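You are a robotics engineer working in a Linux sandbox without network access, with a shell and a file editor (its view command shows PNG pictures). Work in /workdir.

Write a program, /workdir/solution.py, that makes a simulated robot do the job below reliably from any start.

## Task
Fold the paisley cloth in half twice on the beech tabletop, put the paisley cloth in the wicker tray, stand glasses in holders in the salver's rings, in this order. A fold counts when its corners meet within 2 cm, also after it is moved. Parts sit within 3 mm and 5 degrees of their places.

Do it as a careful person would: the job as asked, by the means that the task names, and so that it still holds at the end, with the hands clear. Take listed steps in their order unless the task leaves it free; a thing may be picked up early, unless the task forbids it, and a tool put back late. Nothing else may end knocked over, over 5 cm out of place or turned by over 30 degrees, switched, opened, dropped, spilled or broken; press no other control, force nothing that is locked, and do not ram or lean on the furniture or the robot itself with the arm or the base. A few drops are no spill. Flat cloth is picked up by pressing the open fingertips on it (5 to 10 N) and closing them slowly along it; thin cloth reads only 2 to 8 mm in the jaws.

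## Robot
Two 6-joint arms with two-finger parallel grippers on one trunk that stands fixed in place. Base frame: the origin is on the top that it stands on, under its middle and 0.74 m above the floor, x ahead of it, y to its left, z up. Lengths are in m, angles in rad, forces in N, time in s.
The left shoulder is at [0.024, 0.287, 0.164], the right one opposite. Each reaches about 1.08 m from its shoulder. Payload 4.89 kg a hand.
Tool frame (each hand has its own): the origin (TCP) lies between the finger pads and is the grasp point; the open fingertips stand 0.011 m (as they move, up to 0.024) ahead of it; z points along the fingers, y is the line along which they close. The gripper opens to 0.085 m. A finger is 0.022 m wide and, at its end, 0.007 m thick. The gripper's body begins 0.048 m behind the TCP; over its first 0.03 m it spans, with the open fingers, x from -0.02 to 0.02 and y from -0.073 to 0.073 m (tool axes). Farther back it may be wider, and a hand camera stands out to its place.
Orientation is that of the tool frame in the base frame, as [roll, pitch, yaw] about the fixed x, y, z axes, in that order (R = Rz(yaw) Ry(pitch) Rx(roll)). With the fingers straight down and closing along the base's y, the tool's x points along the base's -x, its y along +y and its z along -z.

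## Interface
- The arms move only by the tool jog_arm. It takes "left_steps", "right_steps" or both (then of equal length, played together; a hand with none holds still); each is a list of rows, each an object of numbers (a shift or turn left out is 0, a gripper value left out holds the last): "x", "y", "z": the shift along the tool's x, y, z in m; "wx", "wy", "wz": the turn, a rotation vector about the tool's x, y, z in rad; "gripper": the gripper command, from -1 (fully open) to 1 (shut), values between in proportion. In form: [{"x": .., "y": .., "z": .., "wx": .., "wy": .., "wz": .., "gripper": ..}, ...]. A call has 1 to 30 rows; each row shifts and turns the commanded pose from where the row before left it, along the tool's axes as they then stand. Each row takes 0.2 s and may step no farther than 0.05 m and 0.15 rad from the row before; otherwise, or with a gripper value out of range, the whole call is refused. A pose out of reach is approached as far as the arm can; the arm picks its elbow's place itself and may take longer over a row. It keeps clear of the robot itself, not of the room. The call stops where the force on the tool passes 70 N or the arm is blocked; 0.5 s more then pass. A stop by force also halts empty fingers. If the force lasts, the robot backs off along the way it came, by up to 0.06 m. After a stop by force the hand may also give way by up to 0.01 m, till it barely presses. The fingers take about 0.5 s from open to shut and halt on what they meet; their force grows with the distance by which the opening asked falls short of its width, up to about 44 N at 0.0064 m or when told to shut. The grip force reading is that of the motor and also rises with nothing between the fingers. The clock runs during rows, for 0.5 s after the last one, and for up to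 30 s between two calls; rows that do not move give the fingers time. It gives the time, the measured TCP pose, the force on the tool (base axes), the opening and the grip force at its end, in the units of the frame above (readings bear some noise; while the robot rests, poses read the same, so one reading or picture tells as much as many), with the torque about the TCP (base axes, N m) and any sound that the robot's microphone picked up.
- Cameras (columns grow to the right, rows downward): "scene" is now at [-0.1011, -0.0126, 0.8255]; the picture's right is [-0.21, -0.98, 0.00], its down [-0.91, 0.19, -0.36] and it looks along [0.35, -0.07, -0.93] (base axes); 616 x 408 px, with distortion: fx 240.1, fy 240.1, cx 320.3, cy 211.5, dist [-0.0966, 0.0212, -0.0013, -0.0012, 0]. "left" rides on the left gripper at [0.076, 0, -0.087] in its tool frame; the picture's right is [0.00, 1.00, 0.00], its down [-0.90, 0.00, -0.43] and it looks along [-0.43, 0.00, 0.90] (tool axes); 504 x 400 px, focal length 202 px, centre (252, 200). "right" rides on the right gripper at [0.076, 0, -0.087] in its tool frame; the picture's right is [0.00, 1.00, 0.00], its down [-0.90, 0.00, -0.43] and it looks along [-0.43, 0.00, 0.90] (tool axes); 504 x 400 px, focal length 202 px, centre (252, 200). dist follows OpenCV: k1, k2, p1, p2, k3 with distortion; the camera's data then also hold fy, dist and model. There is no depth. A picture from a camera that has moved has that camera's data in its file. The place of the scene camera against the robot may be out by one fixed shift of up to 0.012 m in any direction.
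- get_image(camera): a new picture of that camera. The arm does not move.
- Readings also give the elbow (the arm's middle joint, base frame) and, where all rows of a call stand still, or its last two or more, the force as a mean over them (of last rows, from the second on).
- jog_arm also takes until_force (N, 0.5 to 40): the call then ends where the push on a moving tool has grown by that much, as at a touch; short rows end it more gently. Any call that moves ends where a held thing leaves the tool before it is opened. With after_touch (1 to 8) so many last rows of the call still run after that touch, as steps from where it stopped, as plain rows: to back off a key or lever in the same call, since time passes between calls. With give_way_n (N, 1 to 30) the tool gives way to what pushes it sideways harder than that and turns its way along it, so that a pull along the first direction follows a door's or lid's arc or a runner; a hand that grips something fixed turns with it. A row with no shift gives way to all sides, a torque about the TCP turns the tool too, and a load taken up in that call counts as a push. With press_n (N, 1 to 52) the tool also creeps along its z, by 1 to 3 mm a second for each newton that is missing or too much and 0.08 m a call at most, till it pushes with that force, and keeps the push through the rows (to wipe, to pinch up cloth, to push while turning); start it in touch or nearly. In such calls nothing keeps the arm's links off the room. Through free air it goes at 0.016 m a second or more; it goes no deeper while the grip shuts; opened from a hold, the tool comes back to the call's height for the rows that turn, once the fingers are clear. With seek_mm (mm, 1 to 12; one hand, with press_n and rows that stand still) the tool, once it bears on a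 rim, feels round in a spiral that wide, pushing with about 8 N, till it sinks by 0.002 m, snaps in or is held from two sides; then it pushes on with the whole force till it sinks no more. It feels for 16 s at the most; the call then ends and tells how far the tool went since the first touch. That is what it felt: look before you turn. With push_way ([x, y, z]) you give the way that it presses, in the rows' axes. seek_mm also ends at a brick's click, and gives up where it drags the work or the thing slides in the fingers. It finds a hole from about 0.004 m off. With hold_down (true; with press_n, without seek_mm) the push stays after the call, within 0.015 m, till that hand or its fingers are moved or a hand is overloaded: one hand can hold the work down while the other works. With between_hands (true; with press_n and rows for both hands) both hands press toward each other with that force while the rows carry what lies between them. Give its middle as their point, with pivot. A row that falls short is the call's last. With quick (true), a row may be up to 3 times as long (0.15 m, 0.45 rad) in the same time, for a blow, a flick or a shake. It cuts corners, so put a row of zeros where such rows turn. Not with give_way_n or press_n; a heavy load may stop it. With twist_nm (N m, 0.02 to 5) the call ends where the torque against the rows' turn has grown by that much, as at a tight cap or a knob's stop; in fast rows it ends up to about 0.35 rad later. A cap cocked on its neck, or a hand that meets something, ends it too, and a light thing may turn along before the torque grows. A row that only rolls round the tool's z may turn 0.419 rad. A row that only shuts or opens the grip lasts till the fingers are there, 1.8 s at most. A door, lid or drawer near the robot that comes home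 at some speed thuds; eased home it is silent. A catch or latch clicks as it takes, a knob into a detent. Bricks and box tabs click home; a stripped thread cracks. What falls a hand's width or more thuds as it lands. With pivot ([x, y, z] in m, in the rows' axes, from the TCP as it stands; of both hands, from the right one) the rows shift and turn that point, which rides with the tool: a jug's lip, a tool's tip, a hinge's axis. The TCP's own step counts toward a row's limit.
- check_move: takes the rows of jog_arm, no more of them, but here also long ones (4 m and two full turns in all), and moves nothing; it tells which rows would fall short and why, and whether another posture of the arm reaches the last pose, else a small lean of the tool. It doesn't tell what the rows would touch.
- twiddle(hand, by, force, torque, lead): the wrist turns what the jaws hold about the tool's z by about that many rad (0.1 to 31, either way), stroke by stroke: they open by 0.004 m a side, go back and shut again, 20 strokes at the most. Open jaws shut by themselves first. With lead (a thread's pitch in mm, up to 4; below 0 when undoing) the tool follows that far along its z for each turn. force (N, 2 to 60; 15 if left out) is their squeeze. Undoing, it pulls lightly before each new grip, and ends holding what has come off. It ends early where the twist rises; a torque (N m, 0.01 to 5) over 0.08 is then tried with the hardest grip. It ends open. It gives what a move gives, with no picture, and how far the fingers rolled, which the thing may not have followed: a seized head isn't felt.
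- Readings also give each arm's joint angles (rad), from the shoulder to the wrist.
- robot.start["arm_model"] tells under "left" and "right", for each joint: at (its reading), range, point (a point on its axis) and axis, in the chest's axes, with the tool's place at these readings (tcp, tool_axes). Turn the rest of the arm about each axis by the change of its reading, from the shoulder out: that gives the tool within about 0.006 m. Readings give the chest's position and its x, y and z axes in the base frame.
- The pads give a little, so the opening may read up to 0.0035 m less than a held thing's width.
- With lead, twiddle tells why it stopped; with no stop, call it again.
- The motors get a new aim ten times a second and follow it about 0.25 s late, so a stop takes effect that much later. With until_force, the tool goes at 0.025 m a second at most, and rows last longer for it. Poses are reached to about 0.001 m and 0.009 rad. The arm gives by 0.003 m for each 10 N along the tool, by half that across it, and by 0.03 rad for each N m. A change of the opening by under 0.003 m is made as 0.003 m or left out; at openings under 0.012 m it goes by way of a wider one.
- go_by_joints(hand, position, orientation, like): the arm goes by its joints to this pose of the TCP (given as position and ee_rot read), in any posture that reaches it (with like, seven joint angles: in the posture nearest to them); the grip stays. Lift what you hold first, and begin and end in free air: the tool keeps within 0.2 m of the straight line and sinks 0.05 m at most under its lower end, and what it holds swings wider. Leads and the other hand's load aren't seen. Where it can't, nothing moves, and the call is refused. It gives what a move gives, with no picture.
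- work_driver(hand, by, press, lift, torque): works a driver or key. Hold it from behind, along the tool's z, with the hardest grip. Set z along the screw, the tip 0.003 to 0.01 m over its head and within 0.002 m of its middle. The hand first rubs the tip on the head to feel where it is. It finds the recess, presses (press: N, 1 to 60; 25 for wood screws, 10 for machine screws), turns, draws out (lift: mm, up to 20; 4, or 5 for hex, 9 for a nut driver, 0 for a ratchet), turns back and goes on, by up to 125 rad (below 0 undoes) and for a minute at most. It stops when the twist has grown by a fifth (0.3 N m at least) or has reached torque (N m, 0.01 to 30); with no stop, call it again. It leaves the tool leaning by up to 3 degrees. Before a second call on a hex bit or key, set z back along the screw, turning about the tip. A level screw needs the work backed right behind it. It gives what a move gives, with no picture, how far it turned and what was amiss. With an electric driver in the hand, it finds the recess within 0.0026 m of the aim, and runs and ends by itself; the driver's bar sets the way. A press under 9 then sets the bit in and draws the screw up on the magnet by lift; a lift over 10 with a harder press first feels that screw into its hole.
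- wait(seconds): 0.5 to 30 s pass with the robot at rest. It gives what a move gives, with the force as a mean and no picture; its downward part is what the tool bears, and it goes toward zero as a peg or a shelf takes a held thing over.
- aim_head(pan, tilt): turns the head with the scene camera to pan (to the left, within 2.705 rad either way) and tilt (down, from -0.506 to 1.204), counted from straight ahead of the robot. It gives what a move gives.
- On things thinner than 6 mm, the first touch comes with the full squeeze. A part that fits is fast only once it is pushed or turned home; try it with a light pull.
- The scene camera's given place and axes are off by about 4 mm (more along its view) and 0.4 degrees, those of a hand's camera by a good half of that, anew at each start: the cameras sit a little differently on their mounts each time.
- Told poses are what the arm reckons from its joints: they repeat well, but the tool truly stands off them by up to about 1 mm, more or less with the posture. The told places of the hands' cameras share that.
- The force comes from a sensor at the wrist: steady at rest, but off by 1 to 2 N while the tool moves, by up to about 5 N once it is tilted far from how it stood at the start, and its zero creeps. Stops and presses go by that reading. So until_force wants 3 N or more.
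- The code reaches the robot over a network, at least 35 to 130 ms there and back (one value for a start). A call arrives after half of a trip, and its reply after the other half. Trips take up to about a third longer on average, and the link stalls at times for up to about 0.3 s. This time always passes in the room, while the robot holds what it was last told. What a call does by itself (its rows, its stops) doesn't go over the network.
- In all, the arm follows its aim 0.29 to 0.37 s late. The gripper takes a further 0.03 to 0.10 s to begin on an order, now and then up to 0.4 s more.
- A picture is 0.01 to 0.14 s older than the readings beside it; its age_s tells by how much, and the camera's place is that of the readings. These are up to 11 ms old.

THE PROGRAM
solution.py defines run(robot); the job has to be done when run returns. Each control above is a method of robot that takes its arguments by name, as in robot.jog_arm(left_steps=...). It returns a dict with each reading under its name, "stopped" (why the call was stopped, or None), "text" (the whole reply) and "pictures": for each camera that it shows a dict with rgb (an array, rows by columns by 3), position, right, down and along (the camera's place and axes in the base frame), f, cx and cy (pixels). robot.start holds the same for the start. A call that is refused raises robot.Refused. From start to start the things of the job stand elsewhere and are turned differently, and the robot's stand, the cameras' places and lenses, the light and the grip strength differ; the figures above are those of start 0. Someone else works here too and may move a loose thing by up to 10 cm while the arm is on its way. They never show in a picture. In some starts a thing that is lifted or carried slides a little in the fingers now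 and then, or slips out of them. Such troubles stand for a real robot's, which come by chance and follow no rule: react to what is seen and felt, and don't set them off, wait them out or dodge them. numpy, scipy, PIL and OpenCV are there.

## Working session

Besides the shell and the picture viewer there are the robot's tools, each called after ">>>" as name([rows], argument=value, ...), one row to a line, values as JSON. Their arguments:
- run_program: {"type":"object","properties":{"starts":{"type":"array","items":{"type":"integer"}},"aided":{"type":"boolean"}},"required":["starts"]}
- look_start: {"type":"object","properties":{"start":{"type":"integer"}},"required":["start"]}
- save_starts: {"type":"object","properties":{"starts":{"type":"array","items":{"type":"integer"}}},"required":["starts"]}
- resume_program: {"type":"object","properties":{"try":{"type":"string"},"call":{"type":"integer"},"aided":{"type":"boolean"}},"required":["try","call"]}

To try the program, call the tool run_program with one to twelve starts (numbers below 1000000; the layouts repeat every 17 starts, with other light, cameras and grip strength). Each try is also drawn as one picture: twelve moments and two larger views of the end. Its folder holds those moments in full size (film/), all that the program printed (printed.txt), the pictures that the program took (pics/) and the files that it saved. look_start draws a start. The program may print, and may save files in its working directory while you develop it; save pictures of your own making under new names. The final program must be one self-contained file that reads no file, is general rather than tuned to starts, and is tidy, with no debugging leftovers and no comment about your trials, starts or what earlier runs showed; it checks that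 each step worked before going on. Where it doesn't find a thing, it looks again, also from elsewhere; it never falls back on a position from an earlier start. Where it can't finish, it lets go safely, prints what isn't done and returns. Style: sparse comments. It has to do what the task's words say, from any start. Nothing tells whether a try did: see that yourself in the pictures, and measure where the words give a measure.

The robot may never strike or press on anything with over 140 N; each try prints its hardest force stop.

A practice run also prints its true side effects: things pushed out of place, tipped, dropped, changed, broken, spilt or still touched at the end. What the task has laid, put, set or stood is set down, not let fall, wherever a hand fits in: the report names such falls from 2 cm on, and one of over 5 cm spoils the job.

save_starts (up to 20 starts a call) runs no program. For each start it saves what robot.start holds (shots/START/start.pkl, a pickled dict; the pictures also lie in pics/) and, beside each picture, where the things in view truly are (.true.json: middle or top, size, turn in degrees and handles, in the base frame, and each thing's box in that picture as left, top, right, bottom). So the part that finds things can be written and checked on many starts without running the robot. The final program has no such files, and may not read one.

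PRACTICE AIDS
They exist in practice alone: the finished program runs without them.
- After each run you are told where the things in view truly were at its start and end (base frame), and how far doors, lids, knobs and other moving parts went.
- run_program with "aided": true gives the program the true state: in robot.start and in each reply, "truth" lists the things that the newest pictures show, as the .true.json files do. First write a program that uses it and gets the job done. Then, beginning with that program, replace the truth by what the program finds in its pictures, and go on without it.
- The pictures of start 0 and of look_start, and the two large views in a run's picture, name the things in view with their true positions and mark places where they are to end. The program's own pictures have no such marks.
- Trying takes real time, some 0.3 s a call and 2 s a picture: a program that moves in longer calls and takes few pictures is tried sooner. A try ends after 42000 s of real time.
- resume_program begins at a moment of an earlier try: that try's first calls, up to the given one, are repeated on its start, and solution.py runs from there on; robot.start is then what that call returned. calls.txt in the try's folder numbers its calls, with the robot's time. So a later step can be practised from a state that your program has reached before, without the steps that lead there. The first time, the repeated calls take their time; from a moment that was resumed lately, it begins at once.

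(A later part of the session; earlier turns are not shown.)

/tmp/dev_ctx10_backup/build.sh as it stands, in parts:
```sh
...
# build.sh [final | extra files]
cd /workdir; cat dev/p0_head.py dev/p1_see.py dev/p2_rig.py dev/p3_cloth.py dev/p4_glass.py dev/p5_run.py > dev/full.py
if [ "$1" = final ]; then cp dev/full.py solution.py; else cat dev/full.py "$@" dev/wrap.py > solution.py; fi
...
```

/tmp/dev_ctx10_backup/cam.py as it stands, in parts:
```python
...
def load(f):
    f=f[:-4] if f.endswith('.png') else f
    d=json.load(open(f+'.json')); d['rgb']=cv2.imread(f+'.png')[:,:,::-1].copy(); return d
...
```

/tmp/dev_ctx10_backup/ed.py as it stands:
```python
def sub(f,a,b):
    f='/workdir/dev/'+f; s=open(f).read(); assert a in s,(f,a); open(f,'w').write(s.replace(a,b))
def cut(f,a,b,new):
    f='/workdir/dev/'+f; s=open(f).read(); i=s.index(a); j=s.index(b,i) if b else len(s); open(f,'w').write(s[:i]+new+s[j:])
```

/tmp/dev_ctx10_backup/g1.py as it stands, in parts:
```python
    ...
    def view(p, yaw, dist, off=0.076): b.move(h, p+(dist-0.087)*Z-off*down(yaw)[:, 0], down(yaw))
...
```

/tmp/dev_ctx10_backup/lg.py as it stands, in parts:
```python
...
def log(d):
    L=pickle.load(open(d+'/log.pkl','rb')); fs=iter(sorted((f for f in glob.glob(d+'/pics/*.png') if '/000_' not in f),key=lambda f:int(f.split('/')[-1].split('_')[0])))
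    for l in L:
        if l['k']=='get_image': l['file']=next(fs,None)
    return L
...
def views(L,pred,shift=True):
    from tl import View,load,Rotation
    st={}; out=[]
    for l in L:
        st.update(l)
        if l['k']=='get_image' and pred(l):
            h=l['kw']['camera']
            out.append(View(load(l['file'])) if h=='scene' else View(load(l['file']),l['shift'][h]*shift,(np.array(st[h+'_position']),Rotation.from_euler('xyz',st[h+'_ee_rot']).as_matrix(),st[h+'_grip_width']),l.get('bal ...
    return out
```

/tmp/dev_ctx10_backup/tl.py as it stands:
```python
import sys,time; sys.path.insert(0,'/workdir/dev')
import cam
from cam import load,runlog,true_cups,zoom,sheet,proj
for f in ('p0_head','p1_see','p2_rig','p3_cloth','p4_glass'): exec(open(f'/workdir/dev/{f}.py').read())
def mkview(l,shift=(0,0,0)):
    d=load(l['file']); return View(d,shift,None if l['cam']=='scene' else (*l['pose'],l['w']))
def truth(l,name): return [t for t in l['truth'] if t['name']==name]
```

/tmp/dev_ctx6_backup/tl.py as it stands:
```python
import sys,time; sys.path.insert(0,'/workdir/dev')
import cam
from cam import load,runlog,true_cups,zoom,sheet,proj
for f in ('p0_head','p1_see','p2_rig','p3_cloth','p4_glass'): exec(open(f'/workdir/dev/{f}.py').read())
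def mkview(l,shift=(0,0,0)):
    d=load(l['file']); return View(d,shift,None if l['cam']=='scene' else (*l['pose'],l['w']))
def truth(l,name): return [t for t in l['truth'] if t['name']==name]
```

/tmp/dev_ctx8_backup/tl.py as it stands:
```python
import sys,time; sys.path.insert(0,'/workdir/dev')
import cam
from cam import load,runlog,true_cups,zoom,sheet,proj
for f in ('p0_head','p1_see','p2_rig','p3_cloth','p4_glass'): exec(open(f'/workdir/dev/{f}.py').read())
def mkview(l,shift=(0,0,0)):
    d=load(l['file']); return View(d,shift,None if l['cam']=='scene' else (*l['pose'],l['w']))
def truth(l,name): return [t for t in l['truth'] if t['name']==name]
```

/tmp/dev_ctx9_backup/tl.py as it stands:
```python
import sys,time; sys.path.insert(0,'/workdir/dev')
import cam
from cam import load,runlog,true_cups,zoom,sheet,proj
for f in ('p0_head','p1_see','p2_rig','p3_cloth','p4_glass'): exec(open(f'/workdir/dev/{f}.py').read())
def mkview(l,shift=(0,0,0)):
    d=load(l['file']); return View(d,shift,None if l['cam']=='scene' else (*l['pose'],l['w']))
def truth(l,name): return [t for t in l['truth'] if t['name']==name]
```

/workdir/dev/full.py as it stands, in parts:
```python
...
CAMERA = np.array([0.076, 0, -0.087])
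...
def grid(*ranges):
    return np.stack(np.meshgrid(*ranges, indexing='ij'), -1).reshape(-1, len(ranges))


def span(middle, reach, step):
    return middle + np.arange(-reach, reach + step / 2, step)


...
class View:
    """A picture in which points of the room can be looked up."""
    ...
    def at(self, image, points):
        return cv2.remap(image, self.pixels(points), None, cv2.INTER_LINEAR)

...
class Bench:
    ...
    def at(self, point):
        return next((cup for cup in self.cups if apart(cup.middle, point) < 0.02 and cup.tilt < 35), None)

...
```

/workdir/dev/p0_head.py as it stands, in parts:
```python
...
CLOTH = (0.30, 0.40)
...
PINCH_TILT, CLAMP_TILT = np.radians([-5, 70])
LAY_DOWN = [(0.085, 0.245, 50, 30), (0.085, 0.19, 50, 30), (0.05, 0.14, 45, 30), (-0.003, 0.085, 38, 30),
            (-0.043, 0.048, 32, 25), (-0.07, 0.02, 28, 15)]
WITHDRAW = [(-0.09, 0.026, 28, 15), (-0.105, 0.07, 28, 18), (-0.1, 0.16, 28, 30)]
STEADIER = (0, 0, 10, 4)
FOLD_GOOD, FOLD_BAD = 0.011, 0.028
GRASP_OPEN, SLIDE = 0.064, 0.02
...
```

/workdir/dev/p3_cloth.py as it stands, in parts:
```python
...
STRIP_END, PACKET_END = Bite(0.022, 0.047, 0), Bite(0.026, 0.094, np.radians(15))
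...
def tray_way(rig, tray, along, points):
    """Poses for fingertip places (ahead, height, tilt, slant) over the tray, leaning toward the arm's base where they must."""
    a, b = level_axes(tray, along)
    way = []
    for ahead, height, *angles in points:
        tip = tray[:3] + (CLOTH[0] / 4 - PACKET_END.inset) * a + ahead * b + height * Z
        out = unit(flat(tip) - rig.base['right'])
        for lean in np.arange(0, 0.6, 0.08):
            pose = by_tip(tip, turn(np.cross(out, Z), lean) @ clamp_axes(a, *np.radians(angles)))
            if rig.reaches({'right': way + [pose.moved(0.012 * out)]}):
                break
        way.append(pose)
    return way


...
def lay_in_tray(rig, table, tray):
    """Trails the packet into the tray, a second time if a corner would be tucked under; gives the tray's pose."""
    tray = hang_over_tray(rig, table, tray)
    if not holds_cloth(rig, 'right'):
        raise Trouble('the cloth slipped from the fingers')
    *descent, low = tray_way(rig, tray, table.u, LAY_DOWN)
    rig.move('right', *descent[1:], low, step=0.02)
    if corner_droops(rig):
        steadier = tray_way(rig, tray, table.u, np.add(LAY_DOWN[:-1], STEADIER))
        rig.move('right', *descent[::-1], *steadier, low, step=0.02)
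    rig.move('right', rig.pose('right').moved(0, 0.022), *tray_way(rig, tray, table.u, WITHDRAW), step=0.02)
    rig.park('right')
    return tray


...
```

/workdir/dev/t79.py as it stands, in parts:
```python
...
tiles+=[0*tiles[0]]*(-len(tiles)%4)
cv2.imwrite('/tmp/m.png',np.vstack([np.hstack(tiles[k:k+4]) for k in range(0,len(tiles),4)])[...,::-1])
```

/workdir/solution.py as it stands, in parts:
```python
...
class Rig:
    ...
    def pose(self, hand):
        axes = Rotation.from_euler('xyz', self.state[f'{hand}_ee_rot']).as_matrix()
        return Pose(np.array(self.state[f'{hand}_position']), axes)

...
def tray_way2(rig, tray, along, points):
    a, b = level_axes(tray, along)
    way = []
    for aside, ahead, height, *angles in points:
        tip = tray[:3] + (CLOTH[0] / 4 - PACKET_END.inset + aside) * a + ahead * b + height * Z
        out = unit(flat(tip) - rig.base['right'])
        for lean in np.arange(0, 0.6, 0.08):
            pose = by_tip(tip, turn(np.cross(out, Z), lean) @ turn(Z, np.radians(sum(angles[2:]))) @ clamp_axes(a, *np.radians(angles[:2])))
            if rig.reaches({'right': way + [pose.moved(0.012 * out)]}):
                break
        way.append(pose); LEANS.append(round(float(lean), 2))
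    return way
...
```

View /tmp/m_v0.png

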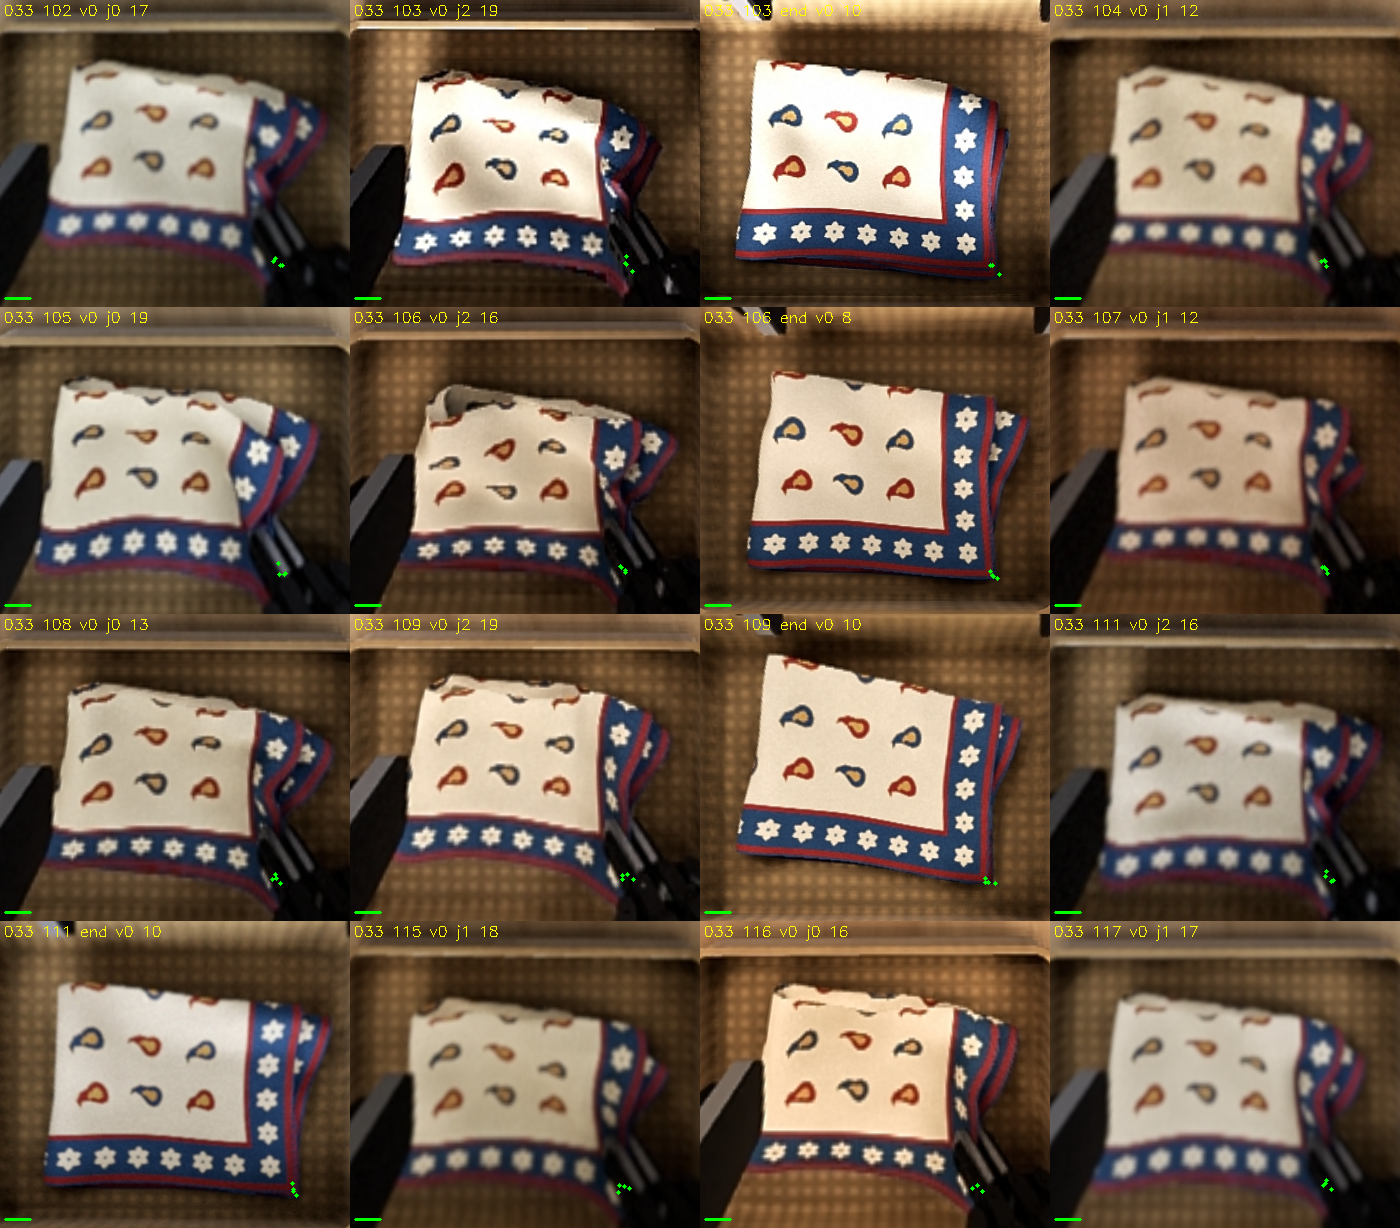

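```bash
cd /workdir/dev; cp -r /workdir/dev /tmp/dev_ctx11_backup; python3 - <<'E'
from ed import sub
sub('p0_head.py','''LAY_DOWN = [(0.085, 0.245, 50, 30), (0.085, 0.19, 50, 30), (0.05, 0.14, 45, 30), (-0.003, 0.085, 38, 30),
            (-0.043, 0.048, 32, 25), (-0.07, 0.02, 28, 15)]
WITHDRAW = [(-0.09, 0.026, 28, 15), (-0.105, 0.07, 28, 18), (-0.1, 0.16, 28, 30)]
STEADIER = (0, 0, 10, 4)
''','''LAY_DOWN = [(0, 0.085, 0.245, 50, 30), (0, 0.085, 0.19, 50, 30), (0.015, 0.05, 0.14, 45, 30), (0.035, 0.003, 0.09, 38, 30),
            (0.01, -0.022, 0.068, 35, 28), (-0.02, -0.038, 0.055, 32, 25), (-0.012, -0.07, 0.02, 28, 15)]
WITHDRAW = [(-0.012, -0.09, 0.026, 28, 15), (-0.012, -0.105, 0.07, 28, 18), (-0.012, -0.1, 0.16, 28, 30)]
STEADIER = (0, 0, 0, 10, 4)
''')
sub('p3_cloth.py','''    """Poses for fingertip places (ahead, height, tilt, slant) over the tray, leaning toward the arm's base where they must."""''','''    """Poses for fingertip places (aside, ahead, height, tilt, slant) over the tray, leaning toward the base where they must."""''')
sub('p3_cloth.py','''    for ahead, height, *angles in points:
        tip = tray[:3] + (CLOTH[0] / 4 - PACKET_END.inset) * a + ahead * b + height * Z''','''    for aside, ahead, height, *angles in points:
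        tip = tray[:3] + (CLOTH[0] / 4 - PACKET_END.inset + aside) * a + ahead * b + height * Z''')
sub('p3_cloth.py','''    """Trails the packet into the tray, a second time if a corner would be tucked under; gives the tray's pose."""''','''    """Trails the packet in with a swerve that spreads its corners, twice if one would be tucked under; gives the tray's pose."""''')
E
./build.sh final; cat build.sh; wc /workdir/solution.py; python3 mock.py 2>&1 | tail -5; awk 'length>130' ../solution.py | wc -l; cat p4_glass.py
```

```text
1674 solution.py
#!/bin/bash
# build.sh [final | extra files]
cd /workdir; cat dev/p0_head.py dev/p1_see.py dev/p2_rig.py dev/p3_cloth.py dev/p4_glass.py dev/p5_run.py > dev/full.py
if [ "$1" = final ]; then cp dev/full.py solution.py; else cat dev/full.py "$@" dev/wrap.py > solution.py; fi
python3 -c "import solution" && python3 -m pyflakes dev/full.py 2>/dev/null; wc -l solution.py
 1674 10037 78054 /workdir/solution.py
[400 -70   0]
[ 296 -451    3] [[-9.65925826e-01  2.43210347e-01 -8.85213269e-02]
 [-1.63196016e-16  3.42020143e-01  9.39692621e-01]
 [ 2.58819045e-01  9.07673371e-01 -3.30366090e-01]]
39 564
5


# ---------------------------------------------------------------- the glasses

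@dataclass
class Seat:
    """Where a cup's foot is to rest, which way the cup is to point, and how high the wall round that place is."""
    kind: str
    foot: np.ndarray
    axis: np.ndarray
    wall: float = 0.0
    row: np.ndarray = None


@dataclass
class Bench:
    """What the last survey showed."""
    salver: np.ndarray
    cups: list
    views: list

    @property
    def rings(self):
        return self.salver[:3] + RING_PITCH * np.outer([-1, 0, 1], toward(self.salver[3]))

    def at(self, point):
        return next((cup for cup in self.cups if apart(cup.middle, point) < 0.02 and cup.tilt < 35), None)

    def ring_of(self, cup):
        return next((ring for ring in self.rings if self.at(ring) is cup), None)

    def without(self, cup):
        return [other for other in self.cups if other is not cup]

    def askew(self, cup):
        """Whether a cup is at a ring without sitting in it."""
        ring = self.ring_of(cup)
        return ring is not None and (apart(cup.top, ring) > ASKEW[cup.kind] or cup.kind == 'holder' and cup.tilt > 7)

    def around(self, cup):
        """What is in the way when a cup is moved; a glass in a ring hides its holder."""
        ring = self.ring_of(cup)
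        hides = ring is not None and cup.kind == 'glass'
        return self.without(cup) + ([Cup('holder', ring + (RING_FLOOR + HEIGHT['holder']) * Z, Z, 0, [])] if hides else [])

    def loose(self, kind):
        return [cup for cup in self.cups if cup.kind == kind and self.ring_of(cup) is None]

    def lacks(self, kind, least=CUP_SEEN):
        """Whether fewer cups of a kind are accounted for than there are rings."""
        seen = [cup for cup in self.cups if cup.kind == kind and cup.score > least]
        hidden = [cup for cup in map(self.at, self.rings) if cup and cup.kind != kind and kind == 'holder']
        return len(seen + hidden) < RINGS

    def add(self, cups):
        """Takes in new candidates; at a ring whose gold is hidden a poorer fit will do."""
        for cup in cups:
            rings = [ring for ring in self.rings if apart(cup.middle, ring) < 0.02 and cup.tilt < 35]
            cup.score += 0.12 * any(max(gold_shown(view, ring) for view in cup.views) < 0.6 for ring in rings)
        self.cups = distinct(self.cups + cups)


def two_views(rig, spot, height):
    bearing = heading(spot - rig.base['left'])
    return [rig.look_down('left', spot, height + more, bearing + roll, 0.045) for roll, more in ((3.7, 0), (2.2, 0.03))]


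def study(rig, bench, cup):
    """Replaces a doubtful or lying cup by what it turns out to be from near by."""
    with suppress(Trouble):
        views = cup.views + two_views(rig, cup.middle, 0.22)
        ring, bench.cups = bench.ring_of(cup), bench.without(cup)
        bench.add([fit_any_way(views, cup.kind, cup.top, cup.axis)] + ([] if ring is None else ring_cups(views, ring)))
        for lying in (False, True):
            bench.add(find_cups(views, cup.kind, cup.middle, 0.05, lying, 3))


def survey(rig, salver, middle):
    """Finds the salver and all cups, looking further afield while some are missing."""
    rig.park('right')
    views = two_views(rig, middle, 0.3)
    pose = THE_SALVER.near(views, salver)
    bench = Bench(locate(rig, 'left', THE_SALVER, salver) if pose is None else pose, [], views)
    for spot in [middle, bench.salver[:3], *(middle + 0.22 * toward(np.radians([45, 205, 105, -15, 155])))]:
        try:
            views = views if spot is middle else two_views(rig, spot, 0.3)
        except Trouble:
            continue
        for ring in bench.rings:
            bench.add(ring_cups(views, ring))
        for kind, lying in (('glass', False), ('holder', False), ('glass', True), ('holder', True)):
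            if bench.lacks(kind, CUP_SURE if kind == 'glass' or not lying else CUP_SEEN):
                bench.add(find_cups(views, kind, spot, 0.21, lying))
        for cup in [cup for cup in bench.cups if cup.views is views and (cup.score < CUP_SURE or cup.tilt > 45 or bench.askew(cup))]:
            study(rig, bench, cup)
        if not any(map(bench.lacks, HEIGHT)):
            break
    for cup in bench.cups:
        cup.handle = find_handle(cup) if cup.kind == 'holder' else None
    return bench


def free_spots(rig, bench, cup, cloth):
    """Bare level places for a cup within easy reach of the left hand, the best first."""
    plan = ground(cup.middle, 0.36, 0.003, 0.004)
    rough, colours = [], []
    for view in bench.views:
        colours.append(cv2.GaussianBlur(np.log(view.at(view.rgb, plan) + 25), None, 1.0))
        slope = cv2.morphologyEx(colours[-1], cv2.MORPH_GRADIENT, np.ones((3, 3))).max(2) + 1 - view.at(view.clear, plan)
        rough.append(cv2.dilate(slope, cv2.getStructuringElement(cv2.MORPH_ELLIPSE, (17, 17))))
    cost = np.min(rough, 0) + 0.5 * apart(plan, cup.middle) + 0.3 * (colours[0].mean(2) < np.median(colours[0]) - 0.5)
    keep_off = [(other.middle, 0.08) for other in bench.without(cup)] + [(ring, 0.09) for ring in bench.rings]
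    keep_off += [(np.zeros(3), 0.13), (rig.base['right'], 0.19)]
    cost[((plan - bench.salver[:3]) @ unit(flat(-bench.salver[:3])) < 0.03) | (plan[..., 0] < 0.02)] = 9
    if cloth is not None:
        u, v = level_axes(cloth, cloth[:3], 2)
        cost[(abs((plan - cloth[:3]) @ np.c_[u, v]) < np.array(CLOTH) / 2 + 0.075).all(-1)] = 9
        keep_off += [(corner, 0.11) for corner in near_corners(cloth).values()]
    for point, distance in keep_off:
        cost[apart(plan, point) < distance] = 9
    return [flat(spot) for spot in peaks(plan.reshape(-1, 3), -cost.ravel(), 3, 0.06)]


def hand_balls(opening):
    """Balls (x, y, z, radius) that cover the gripper, in the tool's frame."""
    pad = opening / 2 + 0.0035
    half = [(x, pad, z, 0.004) for x in (-0.008, 0, 0.008) for z in (fingertip(opening) - 0.003, 0.003, -0.012)]
    half += [(0, pad + 0.009, -0.024, 0.01), (0, (pad + 0.07) / 2, -0.042, 0.012)]
    half += [(x, y, -0.06, 0.012) for x in (-0.008, 0.008) for y in (0.01, 0.035, 0.061)]
    back = [(0, 0, -0.12, 0.045), (0, 0, -0.17, 0.045), (0.045, 0, -0.09, 0.018), (*CAMERA, 0.018)]
    return np.r_[half, np.multiply(half, [1, -1, 1, 1]), back]


def cup_balls(cup):
    rim = circle(RIM - 0.004, 12) @ swing(Z, cup.axis).T
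    points = [cup.top - depth * cup.axis + rim for depth in np.linspace(0.004, HEIGHT[cup.kind] - 0.004, 5)]
    points = np.concatenate(points + ([] if cup.handle is None else [handle_line(cup, cup.handle)]))
    return np.c_[points, np.full(len(points), 0.004)]


def clearance(balls, poses, cups, floor, handles=()):
    """The least gap between balls that ride on the tool and the cups or the floor, for each pose."""
    points = np.array([pose.tcp + balls[:, :3] @ pose.axes.T for pose in poses])
    gaps = [points[..., 2] - floor]
    for cup in cups:
        along = (points - cup.middle) @ cup.axis
        wide = np.linalg.norm(points - cup.middle - along[..., None] * cup.axis, axis=-1) - RIM
        high = abs(along) - HEIGHT[cup.kind] / 2
        gaps.append(np.hypot(np.maximum(wide, 0), np.maximum(high, 0)) + np.minimum(np.maximum(wide, high), 0))
    for cup in [*cups, *handles]:
        if cup.handle is not None:
            gaps.append(np.linalg.norm(points[:, :, None] - handle_line(cup, cup.handle), axis=-1).min(-1) - 0.003)
    return (np.min(gaps, 0) - balls[:, 3]).min(1)


def carried(cup, before, after):
    """The cup after the hand that holds it has gone from one pose to another."""
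    spin = after.axes @ before.axes.T
    return replace(cup, top=after.tcp + spin @ (cup.top - before.tcp), axis=spin @ cup.axis,
                   handle=None if cup.handle is None else spin @ cup.handle)


def seated(cup, pose, seat):
    """The hand's pose that sets the cup it holds on the seat."""
    spin = swing(cup.axis, seat.axis)
    return Pose(seat.foot + spin @ (pose.tcp - cup.foot), spin @ pose.axes)


def awkwardness(rig, poses, others, floor, handles):
    """A cost for each pose of the open hand: crowded, leaning far, or turned badly where the right arm's base is near."""
    gap = np.min([clearance(hand_balls(GRASP_OPEN), [pose.moved(k * Z) for pose in poses], others, floor, handles)
                  for k in (0, 0.015, 0.03)], 0)
    off_base = flat(poses[0].tcp) - rig.base['right']
    cramped = np.interp(np.linalg.norm(off_base), [0.12, 0.19], [1, 0])
    x, y, z = np.transpose([pose.axes for pose in poses], (2, 1, 0))
    cost = 150 * np.maximum(0.008 - gap, 0) + 3 * abs(y[2])
    cost += (0.25 + 3 * cramped) * abs(np.arccos(np.clip(-z[2], -1, 1)) - np.radians(15 + 8 * cramped))
    cost += 4 * cramped * abs(wrap(heading(x) - heading(off_base) + 0.15))
    return np.where(gap > -0.001, cost, np.inf)


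def plan_grasp(rig, hand, cup, seat, others, known):
    """The hand's poses for taking a cup and for seating it: clear of its neighbours and within reach."""
    lying, stands = cup.tilt > 45, seat.axis[2] > 0.5
    leans = [0, 12, 22, 32] if not lying else [42, 52, 62, -55, -65] if stands else [65, 90, 115, -65, -90, -115]
    yaws = np.radians(np.arange(0, 360, 5))
    grips = np.array([down(yaw, lean) for lean, yaw in grid(np.radians(leans), yaws)])
    depth = 0.0125 if not lying else 0.025 if cup.kind == 'glass' else 0.017
    frames = [swing(Z, axis) @ turn(Z, heading(axis)) for axis in (cup.axis, seat.axis)]
    picks, puts = ([Pose(top - frame @ (depth * Z + 0.008 * grip[:, 2]), frame @ grip) for grip in grips]
                   for top, frame in zip((cup.top, seat.foot + HEIGHT[cup.kind] * seat.axis), frames))
    floor = cup_balls(cup)[:, 2].min() - (0.012 if lying else 0.004)
    pick_cost = awkwardness(rig, picks, others, floor, [cup])
    put_cost = awkwardness(rig, puts, others, 0.011 if stands else -0.008, [])
    turned = wrap(yaws - yaws[:, None])
    pair_cost = 0.15 * abs(wrap(turned - heading(cup.axis))) * (not lying)
    if cup.handle is not None and seat.row is not None:
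        askew = abs(toward(heading(cup.handle @ frames[0]) + turned) @ seat.row)
        pair_cost = pair_cost + np.where(askew < 0.8, askew, np.inf)

    def way(pose):
        return rig.route(hand, pose.moved(0.06 * Z, GRASP_OPEN)) + [pose]

    def within_reach(pose):
        key = hand, pose.tcp.tobytes(), pose.axes.tobytes()
        if key not in known:
            known[key] = rig.reaches({hand: way(pose) + [Pose(pose.tcp, pose.axes @ turn(Z, spare)) for spare in (0.07, -0.07)]})
        return known[key]

    def likeness(k):
        return np.exp(((grips * grips[k]).sum((1, 2)) - 3) / 0.3 ** 2)
    for _ in range(60):
        cost = pick_cost.reshape(len(leans), -1, 1) + put_cost.reshape(len(leans), 1, -1) + pair_cost
        if np.isinf(cost.min()):
            break
        lean, i, j = np.unravel_index(np.argmin(cost), cost.shape)
        p, q = lean * len(yaws) + i, lean * len(yaws) + j
        if not within_reach(picks[p]):
            pick_cost += 0.5 * likeness(p)
            pick_cost[p] = np.inf
        elif not within_reach(puts[q]):
            put_cost += 0.4 * likeness(q)
            put_cost[q] = np.inf
        else:
            carry = carry_way(rig, hand, cup, picks[p], puts[q], seat, others) + [puts[q]]
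            swept = np.concatenate([cup_balls(carried(cup, picks[p], pose))[:, :3] for pose in carry[1:]])
            if min(apart(swept, rig.base['right']).min() - BASE_RADIUS, apart(swept, 0).min() - POST_RADIUS) < 0.008:
                pair_cost[abs(wrap(turned - turned[i, j])) < 0.15] += 0.5
            elif rig.reaches({hand: way(picks[p]) + carry}):
                return picks[p], puts[q]
            else:
                pick_cost += 0.2 * likeness(p)
                put_cost += 0.2 * likeness(q)
    return None


def carry_way(rig, hand, cup, pick, put, seat, others):
    """The lowest way from the pick to above the seat on which nothing is brushed, even if the cup slides in the jaws."""
    balls = np.r_[cup_balls(cup), cup_balls(replace(cup, top=cup.top - SLIDE * cup.axis))]
    balls = np.r_[hand_balls(2 * RIM), np.c_[(balls[:, :3] - pick.tcp) @ pick.axes, balls[:, 3]]]
    hover = put.moved((seat.wall + SLIDE + 0.01) * Z)
    for height in hover.tcp[2] + np.arange(0, 0.13, 0.01):
        dense = rig.route(hand, hover, height, pick, 24)[:-1]
        if dense[0].tcp[2] > pick.tcp[2] + 0.012 and clearance(balls, dense, others, 0.011).min() > 0.008:
            break
    return dense[::2] + [hover]


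def look_again(view, cup):
    """Sharpens a cup's place from a near view, and sees that it is still there."""
    near = fit_cup([view], cup.kind, cup.top, cup.axis)
    if near.score < CUP_SEEN - 0.1 or apart(near.top, cup.top) > 0.007:
        raise Trouble(f'the {cup.kind} is no longer where it was')
    return replace(cup, top=fit_cup([view, view, *cup.views], cup.kind, cup.top, cup.axis).top)


def check_seat(rig, bench, seat, yaw):
    """The seat as it is seen from right above."""
    if seat.kind == 'table':
        return seat
    view = rig.look_down('left', seat.foot, 0.23, yaw, 0.02)
    if seat.kind == 'holder':
        return replace(seat, foot=flat(look_again(view, bench.at(seat.foot)).top) + seat.foot[2] * Z)
    pose = THE_SALVER.near([view], bench.salver)
    if pose is None or apart(pose[:3], bench.salver[:3]) > 0.007:
        raise Trouble('the salver is no longer where it was')
    rings = replace(bench, salver=THE_SALVER.fit([view, view, *bench.views], bench.salver, 0.001)[0]).rings
    return replace(seat, foot=rings[np.argmin(apart(rings, seat.foot))] + RING_FLOOR * Z)


def take(rig, hand, cup, pick):
    """Comes down on a cup, looking at it on the way, and grips it; gives the cup as last seen."""
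    rig.travel({hand: pick.moved(0.09 * Z, GRASP_OPEN)})
    for height in (0.09, 0.045):
        rig.move(hand, pick.moved(height * Z))
        near = look_again(rig.look(hand), cup)
        pick, cup = pick.moved(near.top - cup.top), near
    if rig.move(hand, pick.moved(0.04 * Z), pick, step=0.01, until_force=6) and rig.pose(hand).tcp[2] > pick.tcp[2] + 0.005:
        raise Trouble('the fingers met something on their way down')
    rig.grip([hand], [0.052, 0, 0])
    if not 0.036 < rig.opening(hand) < 0.051:
        raise Trouble('the fingers did not close on a cup')
    return cup


def lower_into(rig, hand, cup, seat):
    """Lowers the held cup until it rests, and tries a little to each side where it lands on the wall."""
    pose = rig.pose(hand)
    seen = fit_held(rig.look(hand, masked=False), cup, pose)
    slid = np.linalg.norm(seen.foot - cup.foot) > 0.005 and seen.score > CUP_SEEN
    first, second = (seated(guess, pose, seat) for guess in ((seen, cup) if slid else (cup, seen)))
    ahead = unit(flat(first.axes[:, 0]))
    tries = [first, second] + [first.moved(0.004 * step) for step in (ahead, -ahead, np.cross(Z, ahead), np.cross(ahead, Z))]

    def sink(put):
        rig.move(hand, put.moved((pose.tcp[2] - put.tcp[2]) * Z), step=0.02)
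        if not rig.move(hand, put.moved(-0.009 * Z), step=0.004, until_force=4):
            raise Trouble(f'the {cup.kind} met nothing where its seat was')
        return rig.pose(hand).tcp[2] - put.tcp[2]
    short = []
    for put in tries:
        short.append(sink(put))
        if not seat.wall or short[-1] < 0.45 * seat.wall:
            return
        lift(rig, [hand], 0.01)
    if min(short) > 0.015:
        raise Trouble(f'the {cup.kind} would not go into its seat')
    sink(tries[np.argmin(short)])


def means(rig, bench, cup, goal, cloth):
    """Hands and seats for a move: its goal, else a free spot, else one where a lying cup can be got at better."""
    if goal:
        yield 'left', goal
    spots = free_spots(rig, bench, cup, cloth)
    for hand in SIDE:
        yield from ((hand, Seat('table', spot, Z)) for spot in spots)
        if cup.tilt > 45 and cloth is None:
            for axis in toward(heading(spots[0] - rig.base['left']) + np.radians([70, -70])):
                yield hand, Seat('table', spots[0] + RIM * Z - HEIGHT[cup.kind] / 2 * axis, axis)


def transfer(rig, bench, cup, goal, cloth):
    """Moves a cup by the first means that will do; tells whether it went to its goal."""
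    others, known = bench.around(cup), {}
    for hand, seat in means(rig, bench, cup, goal, cloth):
        rig.park('right' if hand == 'left' else 'left')
        plan = plan_grasp(rig, hand, cup, seat, others, known)
        if plan:
            break
    else:
        raise Trouble(f'no way was found to move the {cup.kind}')
    pick, put = plan
    aim = check_seat(rig, bench, seat, heading(put.axes[:, 0]))
    cup = take(rig, hand, cup, pick)
    pick = rig.pose(hand)
    way = carry_way(rig, hand, cup, pick, put.moved(aim.foot - seat.foot), aim, others)
    try:
        rig.move(hand, *way, step=0.03)
        lower_into(rig, hand, carried(cup, pick, rig.pose(hand)), aim)
    except Trouble:
        if rig.opening(hand) > 0.03:
            reached = np.argmin([apart(pose.tcp, rig.pose(hand).tcp) for pose in way])
            rig.move(hand, *way[:max(reached, 1)][::-1], step=0.03)
        raise
    pose = rig.pose(hand)
    rig.move(hand, pose.moved(0, 0.054), pose.moved(0, 0.062), pose, pose.moved(0.07 * Z), step=0.02)
    return seat is goal


def next_move(rig, bench, failures):
    """The cup to move next and its goal, if it can go there at once; None when every ring has its glass."""
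    rings = sorted(bench.rings, key=lambda ring: apart(ring, rig.base['right']))
    moves = {'holder': [], 'glass': []}
    for ring in rings:
        cup = bench.at(ring)
        into_ring = Seat('ring', ring + RING_FLOOR * Z, Z, RING_WALL, toward(bench.salver[3]))
        if cup and bench.askew(cup):
            moves['holder'].append((cup, into_ring if cup.kind == 'holder' else None))
        elif not cup or cup.kind == 'holder':
            kind = 'glass' if cup else 'holder'
            goal = Seat('holder', flat(cup.top) + (RING_FLOOR + HOLDER_FLOOR) * Z, Z, HEIGHT['holder'] - HOLDER_FLOOR) if cup else into_ring
            loose = sorted(bench.loose(kind), key=lambda c: 0.05 * (c.tilt > 10) - apart(c.middle, rig.base['right']))
            moves[kind] += [(other, goal if other.tilt < 45 else None) for other in loose] or [None]
    moves = moves['holder'] + moves['glass']
    if moves and not any(moves):
        raise Trouble('a glass or a holder was not found')
    moves = [move for move in moves if move]
    return moves[failures // 2 % len(moves)] if moves else None


def work_middle(bench):
    points = np.array([cup.middle for cup in bench.cups] + list(bench.rings))
    (x, y), _ = cv2.minEnclosingCircle(np.float32(points[:, :2]))
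    return np.array([x, y, 0])


def persist(rig, bench, choose, cloth=None):
    """Makes the chosen move and surveys in turn, until there is none."""
    failures = 0
    for _ in range(22):
        try:
            move = choose(bench, failures)
            if not move:
                return bench
            failures = 0 if transfer(rig, bench, *move, cloth) else failures
        except Trouble as trouble:
            failures += 1
            if failures > 6:
                raise
            print(f'Trying again: {trouble}.')
            for hand in SIDE:
                rig.let_go(hand)
        bench = survey(rig, bench.salver, work_middle(bench))
    raise Trouble('the cups could not all be put in place')


def clear_cloth(rig, bench, cloth):
    """Stands any cup that lies on or against the cloth out of its way."""
    u, v = level_axes(cloth, cloth[:3], 2)

    def choose(bench, _):
        for cup in bench.cups:
            if (abs((cup_balls(cup)[:, :3] - cloth[:3]) @ np.c_[u, v]) < np.array(CLOTH) / 2 + 0.01).all(1).any():
                return cup, None
        return None
    return persist(rig, bench, choose, cloth)
```

```bash
cd /workdir/dev; cat p5_run.py; python3 - <<'E'
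from lg import *
from tl import *
for d in sorted(glob.glob('runs/033*')):
    L=pickle.load(open(d+'/log.pkl','rb'))
    G=[l for l in L if l['k']=='get_image']
    fs=sorted(glob.glob(d+'/pics/*.png'),key=lambda f:int(f.split('/')[-1].split('_')[0]))[-len(G):]
    for l,f in zip(G,fs): l['file']=f
    out=[]
    for i,l in enumerate(L):
        if l['k']=='snap' and ' j' in l['tag']:
            n=next(x for x in L[i+1:] if x['k']=='get_image')
            p=load(n['file']); view=View(p)
            # tool axes from camera axes
            Rc=np.array([[0,1,0],[-.903,0,-.43],[-.43,0,.903]]).T
            axes=np.array([p['right'],p['down'],p['along']]).T@Rc.T
            tcp=np.array(p['position'])-axes@CAMERA
            patch = tcp + grid([0.04], span(-0.025, 0.01, 0.001), span(0.01, 0.02, 0.001)) @ axes.T
            out.append((l['tag'],round(float(view.at(view.dyed, patch[None]).mean()),3)))
    print(d[-3:],out)
E
```

```text
# ---------------------------------------------------------------- the job

def do_job(rig, steps):
    rig.park('left', 'right')
    cloth = locate(rig, 'left', THE_CLOTH)
    rig.calibrate('left', cloth[:3])
    tray = locate(rig, 'left', THE_TRAY, avoid=[cloth])
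    salver = locate(rig, 'left', THE_SALVER, avoid=[cloth, tray])
    bench = survey(rig, salver, salver[:3] + 0.12 * unit(flat(-salver[:3])))
    bench = clear_cloth(rig, bench, cloth)
    rig.park('left')
    fold_and_stow(rig, cloth, tray)
    steps.pop(0)
    bench = survey(rig, bench.salver, work_middle(bench))
    persist(rig, bench, lambda bench, failures: next_move(rig, bench, failures))
    steps.pop(0)
    rig.park('left')


def run(robot):
    rig = Rig(robot)
    steps = ['folding the cloth and laying it in the tray', 'standing the glasses in the rings']
    try:
        do_job(rig, steps)
    except Exception as trouble:
        print(f'Stopped: {trouble}. Not done: {"; ".join(steps) or "nothing"}.')
        for hand in SIDE:
            rig.let_go(hand)Traceback (most recent call last):
  File "<stdin>", line 2, in <module>
ModuleNotFoundError: No module named 'tl'
```

```bash
cd /workdir/dev; cat > t80.py <<'E'
from lg import *
from tl import *
for d in sorted(glob.glob('runs/033*')):
    L=pickle.load(open(d+'/log.pkl','rb'))
    G=[l for l in L if l['k']=='get_image']
    fs=sorted(glob.glob(d+'/pics/*.png'),key=lambda f:int(f.split('/')[-1].split('_')[0]))[-len(G):]
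    for l,f in zip(G,fs): l['file']=f
    out=[]
    for i,l in enumerate(L):
        if l['k']=='snap' and ' j' in l['tag']:
            n=next(x for x in L[i+1:] if x['k']=='get_image')
            p=load(n['file']); view=View(p)
            Rc=np.array([[0,1,0],[-.903,0,-.43],[-.43,0,.903]]).T
            axes=np.array([p['right'],p['down'],p['along']]).T@Rc.T
            tcp=np.array(p['position'])-axes@CAMERA
            patch = tcp + grid([0.04], span(-0.025, 0.01, 0.001), span(0.01, 0.02, 0.001)) @ axes.T
            out.append((l['tag'],round(float(view.at(view.dyed, patch[None]).mean()),3)))
    print(d[-3:],out)
E
python3 t80.py; cp /workdir/solution.py /tmp/final_v2.py; grep -n "LOG\|truth\|pickle\|open(" /workdir/solution.py
```

```text
102 [('v0 j0', 0.0), ('v1 j1', 0.0), ('v2 j2', 0.0)]
103 [('v1 j0', 0.068), ('v2 j1', 0.056), ('v0 j2', 0.057)]
104 [('v2 j0', 0.0), ('v0 j1', 0.0), ('v1 j2', 0.0)]
105 [('v0 j0', 0.108), ('v1 j1', 0.139), ('v2 j2', 0.088)]
106 [('v1 j0', 0.001), ('v2 j1', 0.001), ('v0 j2', 0.002)]
107 [('v2 j0', 0.011), ('v0 j1', 0.015), ('v1 j2', 0.012)]
108 [('v0 j0', 0.008), ('v1 j1', 0.001), ('v2 j2', 0.002)]
109 [('v1 j0', 0.002), ('v2 j1', 0.002), ('v0 j2', 0.003)]
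111 [('v1 j0', 0.001), ('v2 j1', 0.002), ('v0 j2', 0.004)]
115 [('v2 j0', 0.007), ('v0 j1', 0.009), ('v1 j2', 0.006)]
116 [('v0 j0', 0.0), ('v1 j1', 0.0), ('v2 j2', 0.0)]
117 [('v2 j0', 0.0), ('v0 j1', 0.001), ('v1 j2', 0.001)]
```

```bash
cd /workdir/dev; cat > t81.py <<'E'
from lg import *
from tl import *
import cv2
tiles=[]
for d in sorted(glob.glob('runs/033*')):
    L=pickle.load(open(d+'/log.pkl','rb'))
    G=[l for l in L if l['k']=='get_image']
    fs=sorted(glob.glob(d+'/pics/*.png'),key=lambda f:int(f.split('/')[-1].split('_')[0]))[-len(G):]
    for l,f in zip(G,fs): l['file']=f
    for i,l in enumerate(L):
        if l['k']=='snap' and ' j0' in l['tag']:
            n=next(x for x in L[i+1:] if x['k']=='get_image')
            p=load(n['file']); view=View(p)
            Rc=np.array([[0,1,0],[-.903,0,-.43],[-.43,0,.903]]).T
            axes=np.array([p['right'],p['down'],p['along']]).T@Rc.T
            tcp=np.array(p['position'])-axes@CAMERA
            patch = tcp + np.array([[.04,-.035,-.01],[.04,-.015,-.01],[.04,-.015,.03],[.04,-.035,.03]]) @ axes.T
            q=patch-p['position']; z=q@p['along']
            px=np.c_[p['cx']+p['f']*(q@p['right'])/z,p['cy']+p['f']*(q@p['down'])/z]
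            im=np.array(p['rgb']).copy(); cv2.polylines(im,[np.int32(px)],True,(0,255,0))
            im=im[100:360,80:430].copy()
            cv2.putText(im,d[-3:]+l['tag'],(3,15),0,.5,(255,255,0)); tiles.append(im)
cv2.imwrite('/tmp/m.png',np.vstack([np.hstack(tiles[k:k+4]) for k in range(0,len(tiles),4)])[...,::-1])
E
python3 t81.py
```

```text
(no output)
```

View /tmp/m.png

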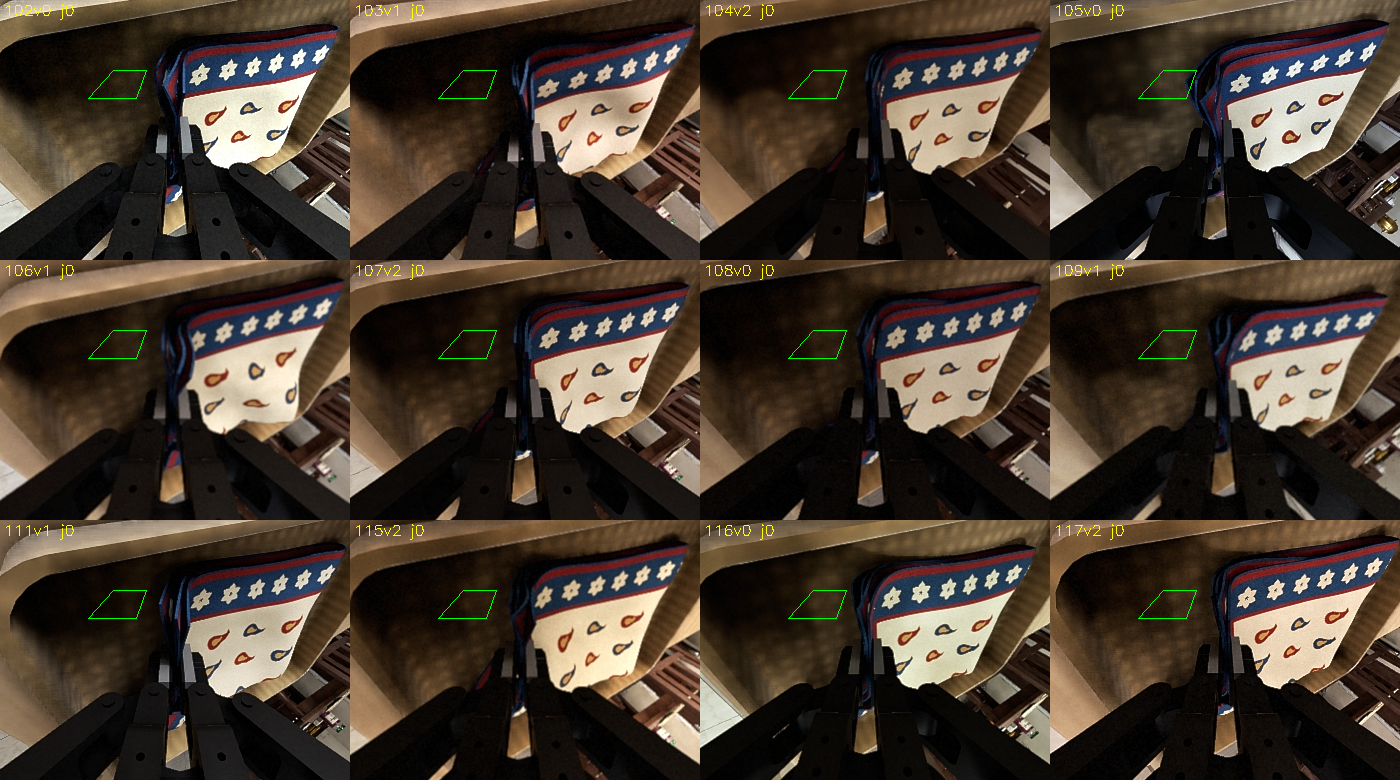

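```bash
cd /workdir/dev; grep -l "dyed" t7*.py a1*.py; cat t76.py 2>/dev/null | head -50; grep -n "def dyed" -A12 p1_see.py
```

```text
t70.py
t71.py
from lg import *
from tl import *
d='runs/027_start5011/pics/'
for n,tcp in(('321',None),('368',None),('396',None),('421',None)):
    p=load(d+n+'_left.png')
    r,dn,al=(np.array(p[k]) for k in('right','down','along'))
    A=np.column_stack([unit(-0.9*dn-0.43*al),r,unit(-0.43*dn+0.9*al)]); tcp=np.array(p['position'])-A@CAMERA
    cup=Cup('glass',tcp+0.0125*Z+0.008*A[:,2],Z,1,[])
    s=fit_held(View(p),cup,Pose(tcp,A)); print(n,tcp,1000*(s.foot-cup.foot),s.tilt,s.score)
# regression on logged held views
from multiprocessing import Pool
def one(d):
    try: L=log(d)
    except Exception: return []
    out=[]; st={}; last=None
    for l in L:
        if l.get('k')=='jog_arm': st.update(l)
        if l.get('k')=='get_image': last=l
        if l.get('k')=='ret' and l['name']=='fit_held' and last['kw']['camera']=='left':
            o=l['out']; A=Rotation.from_euler('xyz',st['left_ee_rot']).as_matrix(); tcp=np.array(st['left_position'])
            cup=Cup(o['kind'],tcp+0.0125*Z+0.008*A[:,2],Z,1,[])
            s=fit_held(View(load(last['file']),last['shift']['left'],None,last['balance']['left']),cup,Pose(tcp,A))
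            out.append((d,last['n'],o['kind'],round(1000*np.linalg.norm(s.top-o['top']),1),round(s.score,2),round(o['score'],2)))
    return out
R=sum(Pool(8).map(one,sorted(glob.glob('runs/02[46]_start*'))),[])
print(len(R),[r for r in R if r[3]>1.5])
62:    def dyed(self):
63-        """The blue and the red of the cloth's border."""
64-        r, g, b = cv2.split(cv2.GaussianBlur(np.log(self.rgb + 8), None, 0.5))
65-        return np.clip(np.maximum((b - g - 0.09) / 0.24, (r - g - 0.45) / 0.4), 0, 1) * self.clear
66-
67-    def across(self, image, strokes):
68-        """An image's values on each stroke and just to either side of it."""
69-        ends = self.pixels(strokes)
70-        middle, run = ends.mean(-2), unit(ends[..., 1, :] - ends[..., 0, :])
71-        reach = np.maximum(1.8, 0.0025 * self.picture['f'] / np.linalg.norm(strokes[:, :1, 0] - self.origin, axis=-1))
72-        side = np.float32(run[..., ::-1] * [1, -1] * reach[..., None])
73-        return [cv2.remap(image, middle + k * side, None, cv2.INTER_LINEAR) for k in (0, 1, -1)]
74-
--
448:def dyed_plan(view, middle, reach):
449-    plan = ground(middle, reach, 0.001, 0.003)
450-    dyed = cv2.morphologyEx(np.uint8(view.at(view.dyed, plan) > 0.5), cv2.MORPH_CLOSE, np.ones((3, 3)))
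451-    return plan, cv2.morphologyEx(dyed, cv2.MORPH_OPEN, np.ones((3, 3)))
452-
453-
454-def border_corner(view, guess, direction):
455-    """Follows a corner of the cloth's border that the fingers may partly hide."""
456-    plan, dyed = dyed_plan(view, guess, 0.04)
457-    if not dyed.any():
458-        return guess
459-    labels = cv2.connectedComponents(dyed)[1]
460-    nearest = np.argmin(apart(plan, guess - 0.008 * unit(direction)) + (dyed == 0))
```

```bash
cd /workdir/dev; cat t71.py; ls ../runs | cut -d_ -f1 | uniq | tr '\n' ' '; timeout 400 python3 t71.py 2>&1 | tail -60
```

```text
from lg import *
from tl import *
from multiprocessing import Pool
def one(d):
    try: L=log(d)
    except Exception as e: return []
    ls=[l for l in L if l['k']=='get_image' and any(s in where(l) for s in('see_cloth','pinch_near','second_fold')) ]
    vs=views(L,lambda l: any(l is m for m in ls))
    out=[]
    for l,v in zip(ls,vs):
        mid=flat(v.origin+v.axes[2]*0.03)
        plan,dyed=dyed_plan(v,mid,0.17)
        contours, tree = cv2.findContours(dyed, cv2.RETR_CCOMP, cv2.CHAIN_APPROX_NONE)
        g=v.at(v.grey,plan)
        if not contours: continue
        for c,(*_,par) in zip(contours,tree[0]):
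            if par>=0 and 60<cv2.contourArea(c)<350:
                m=cv2.drawContours(np.zeros_like(dyed),[c],0,1,-1)>0
                ctr=c[:,0].mean(0).round().astype(int)
                out.append((d,l['file'],par,g[m].mean(),g[m].max(),g[c[:,0,1],c[:,0,0]].mean(),np.median(g),np.median(g[dyed>0]),*plan[ctr[1],ctr[0],:2]))
    return out
if __name__=='__main__':
    ds=sorted(glob.glob('runs/02[3456]_start*'))
    R=sum(Pool(8).map(one,ds),[])
    pickle.dump(R,open('/tmp/stars.pkl','wb'))
    A=np.array([r[3:] for r in R]); print(len(A))
    for n,x in (('mean',A[:,0]),('max',A[:,1]),('max-rim',A[:,1]-A[:,2]),('mean-median',A[:,0]-A[:,3]),('max-median',A[:,1]-A[:,3]),('max-dyed',A[:,1]-A[:,4])):
        h,e=np.histogram(x,25); print(n); print(' '.join(f'{a:.2f}:{b}' for a,b in zip(e,h)))
002 003 004 005 006 007 008 009 010 011 012 013 014 015 016 017 018 019 020 021 022 023 024 025 026 027 028 029 030 031 032 033 5686
mean
3.32:15 3.40:2 3.48:1 3.56:2 3.65:2 3.73:1 3.81:3 3.90:1 3.98:2 4.06:2 4.14:2 4.23:1 4.31:7 4.39:18 4.48:15 4.56:30 4.64:68 4.72:95 4.81:233 4.89:777 4.97:1681 5.06:1605 5.14:777 5.22:318 5.30:28
max
3.39:8 3.48:4 3.57:1 3.66:1 3.75:0 3.84:0 3.93:0 4.02:1 4.11:5 4.20:3 4.29:5 4.38:0 4.47:3 4.56:6 4.65:5 4.74:11 4.83:16 4.92:36 5.01:44 5.10:64 5.19:128 5.28:646 5.37:2146 5.46:1874 5.55:679
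max-rim
0.05:7 0.10:5 0.14:0 0.19:0 0.23:2 0.28:2 0.32:2 0.37:2 0.41:20 0.46:53 0.50:44 0.55:22 0.59:19 0.64:30 0.68:90 0.73:235 0.77:619 0.82:1343 0.86:1492 0.91:1031 0.95:533 1.00:119 1.04:12 1.09:1 1.14:3
mean-median
-1.77:3 -1.67:6 -1.57:8 -1.46:4 -1.36:1 -1.26:2 -1.16:4 -1.05:1 -0.95:2 -0.85:8 -0.75:6 -0.64:7 -0.54:34 -0.44:64 -0.34:94 -0.23:278 -0.13:1085 -0.03:1309 0.07:1398 0.18:768 0.28:157 0.38:214 0.48:203 0.59:26 0.69:4
max-median
-1.68:3 -1.57:2 -1.46:7 -1.35:0 -1.24:2 -1.13:0 -1.02:1 -0.91:7 -0.80:3 -0.69:5 -0.58:5 -0.47:1 -0.36:6 -0.25:17 -0.14:33 -0.03:68 0.08:78 0.19:408 0.30:1619 0.41:1416 0.52:1188 0.63:313 0.74:229 0.85:254 0.96:21
max-dyed
-1.10:3 -1.01:2 -0.92:7 -0.82:1 -0.73:1 -0.64:0 -0.54:0 -0.45:0 -0.36:4 -0.26:2 -0.17:4 -0.08:6 0.01:1 0.11:3 0.20:6 0.29:8 0.39:20 0.48:43 0.57:84 0.67:52 0.76:87 0.85:668 0.95:3543 1.04:1111 1.13:30
```

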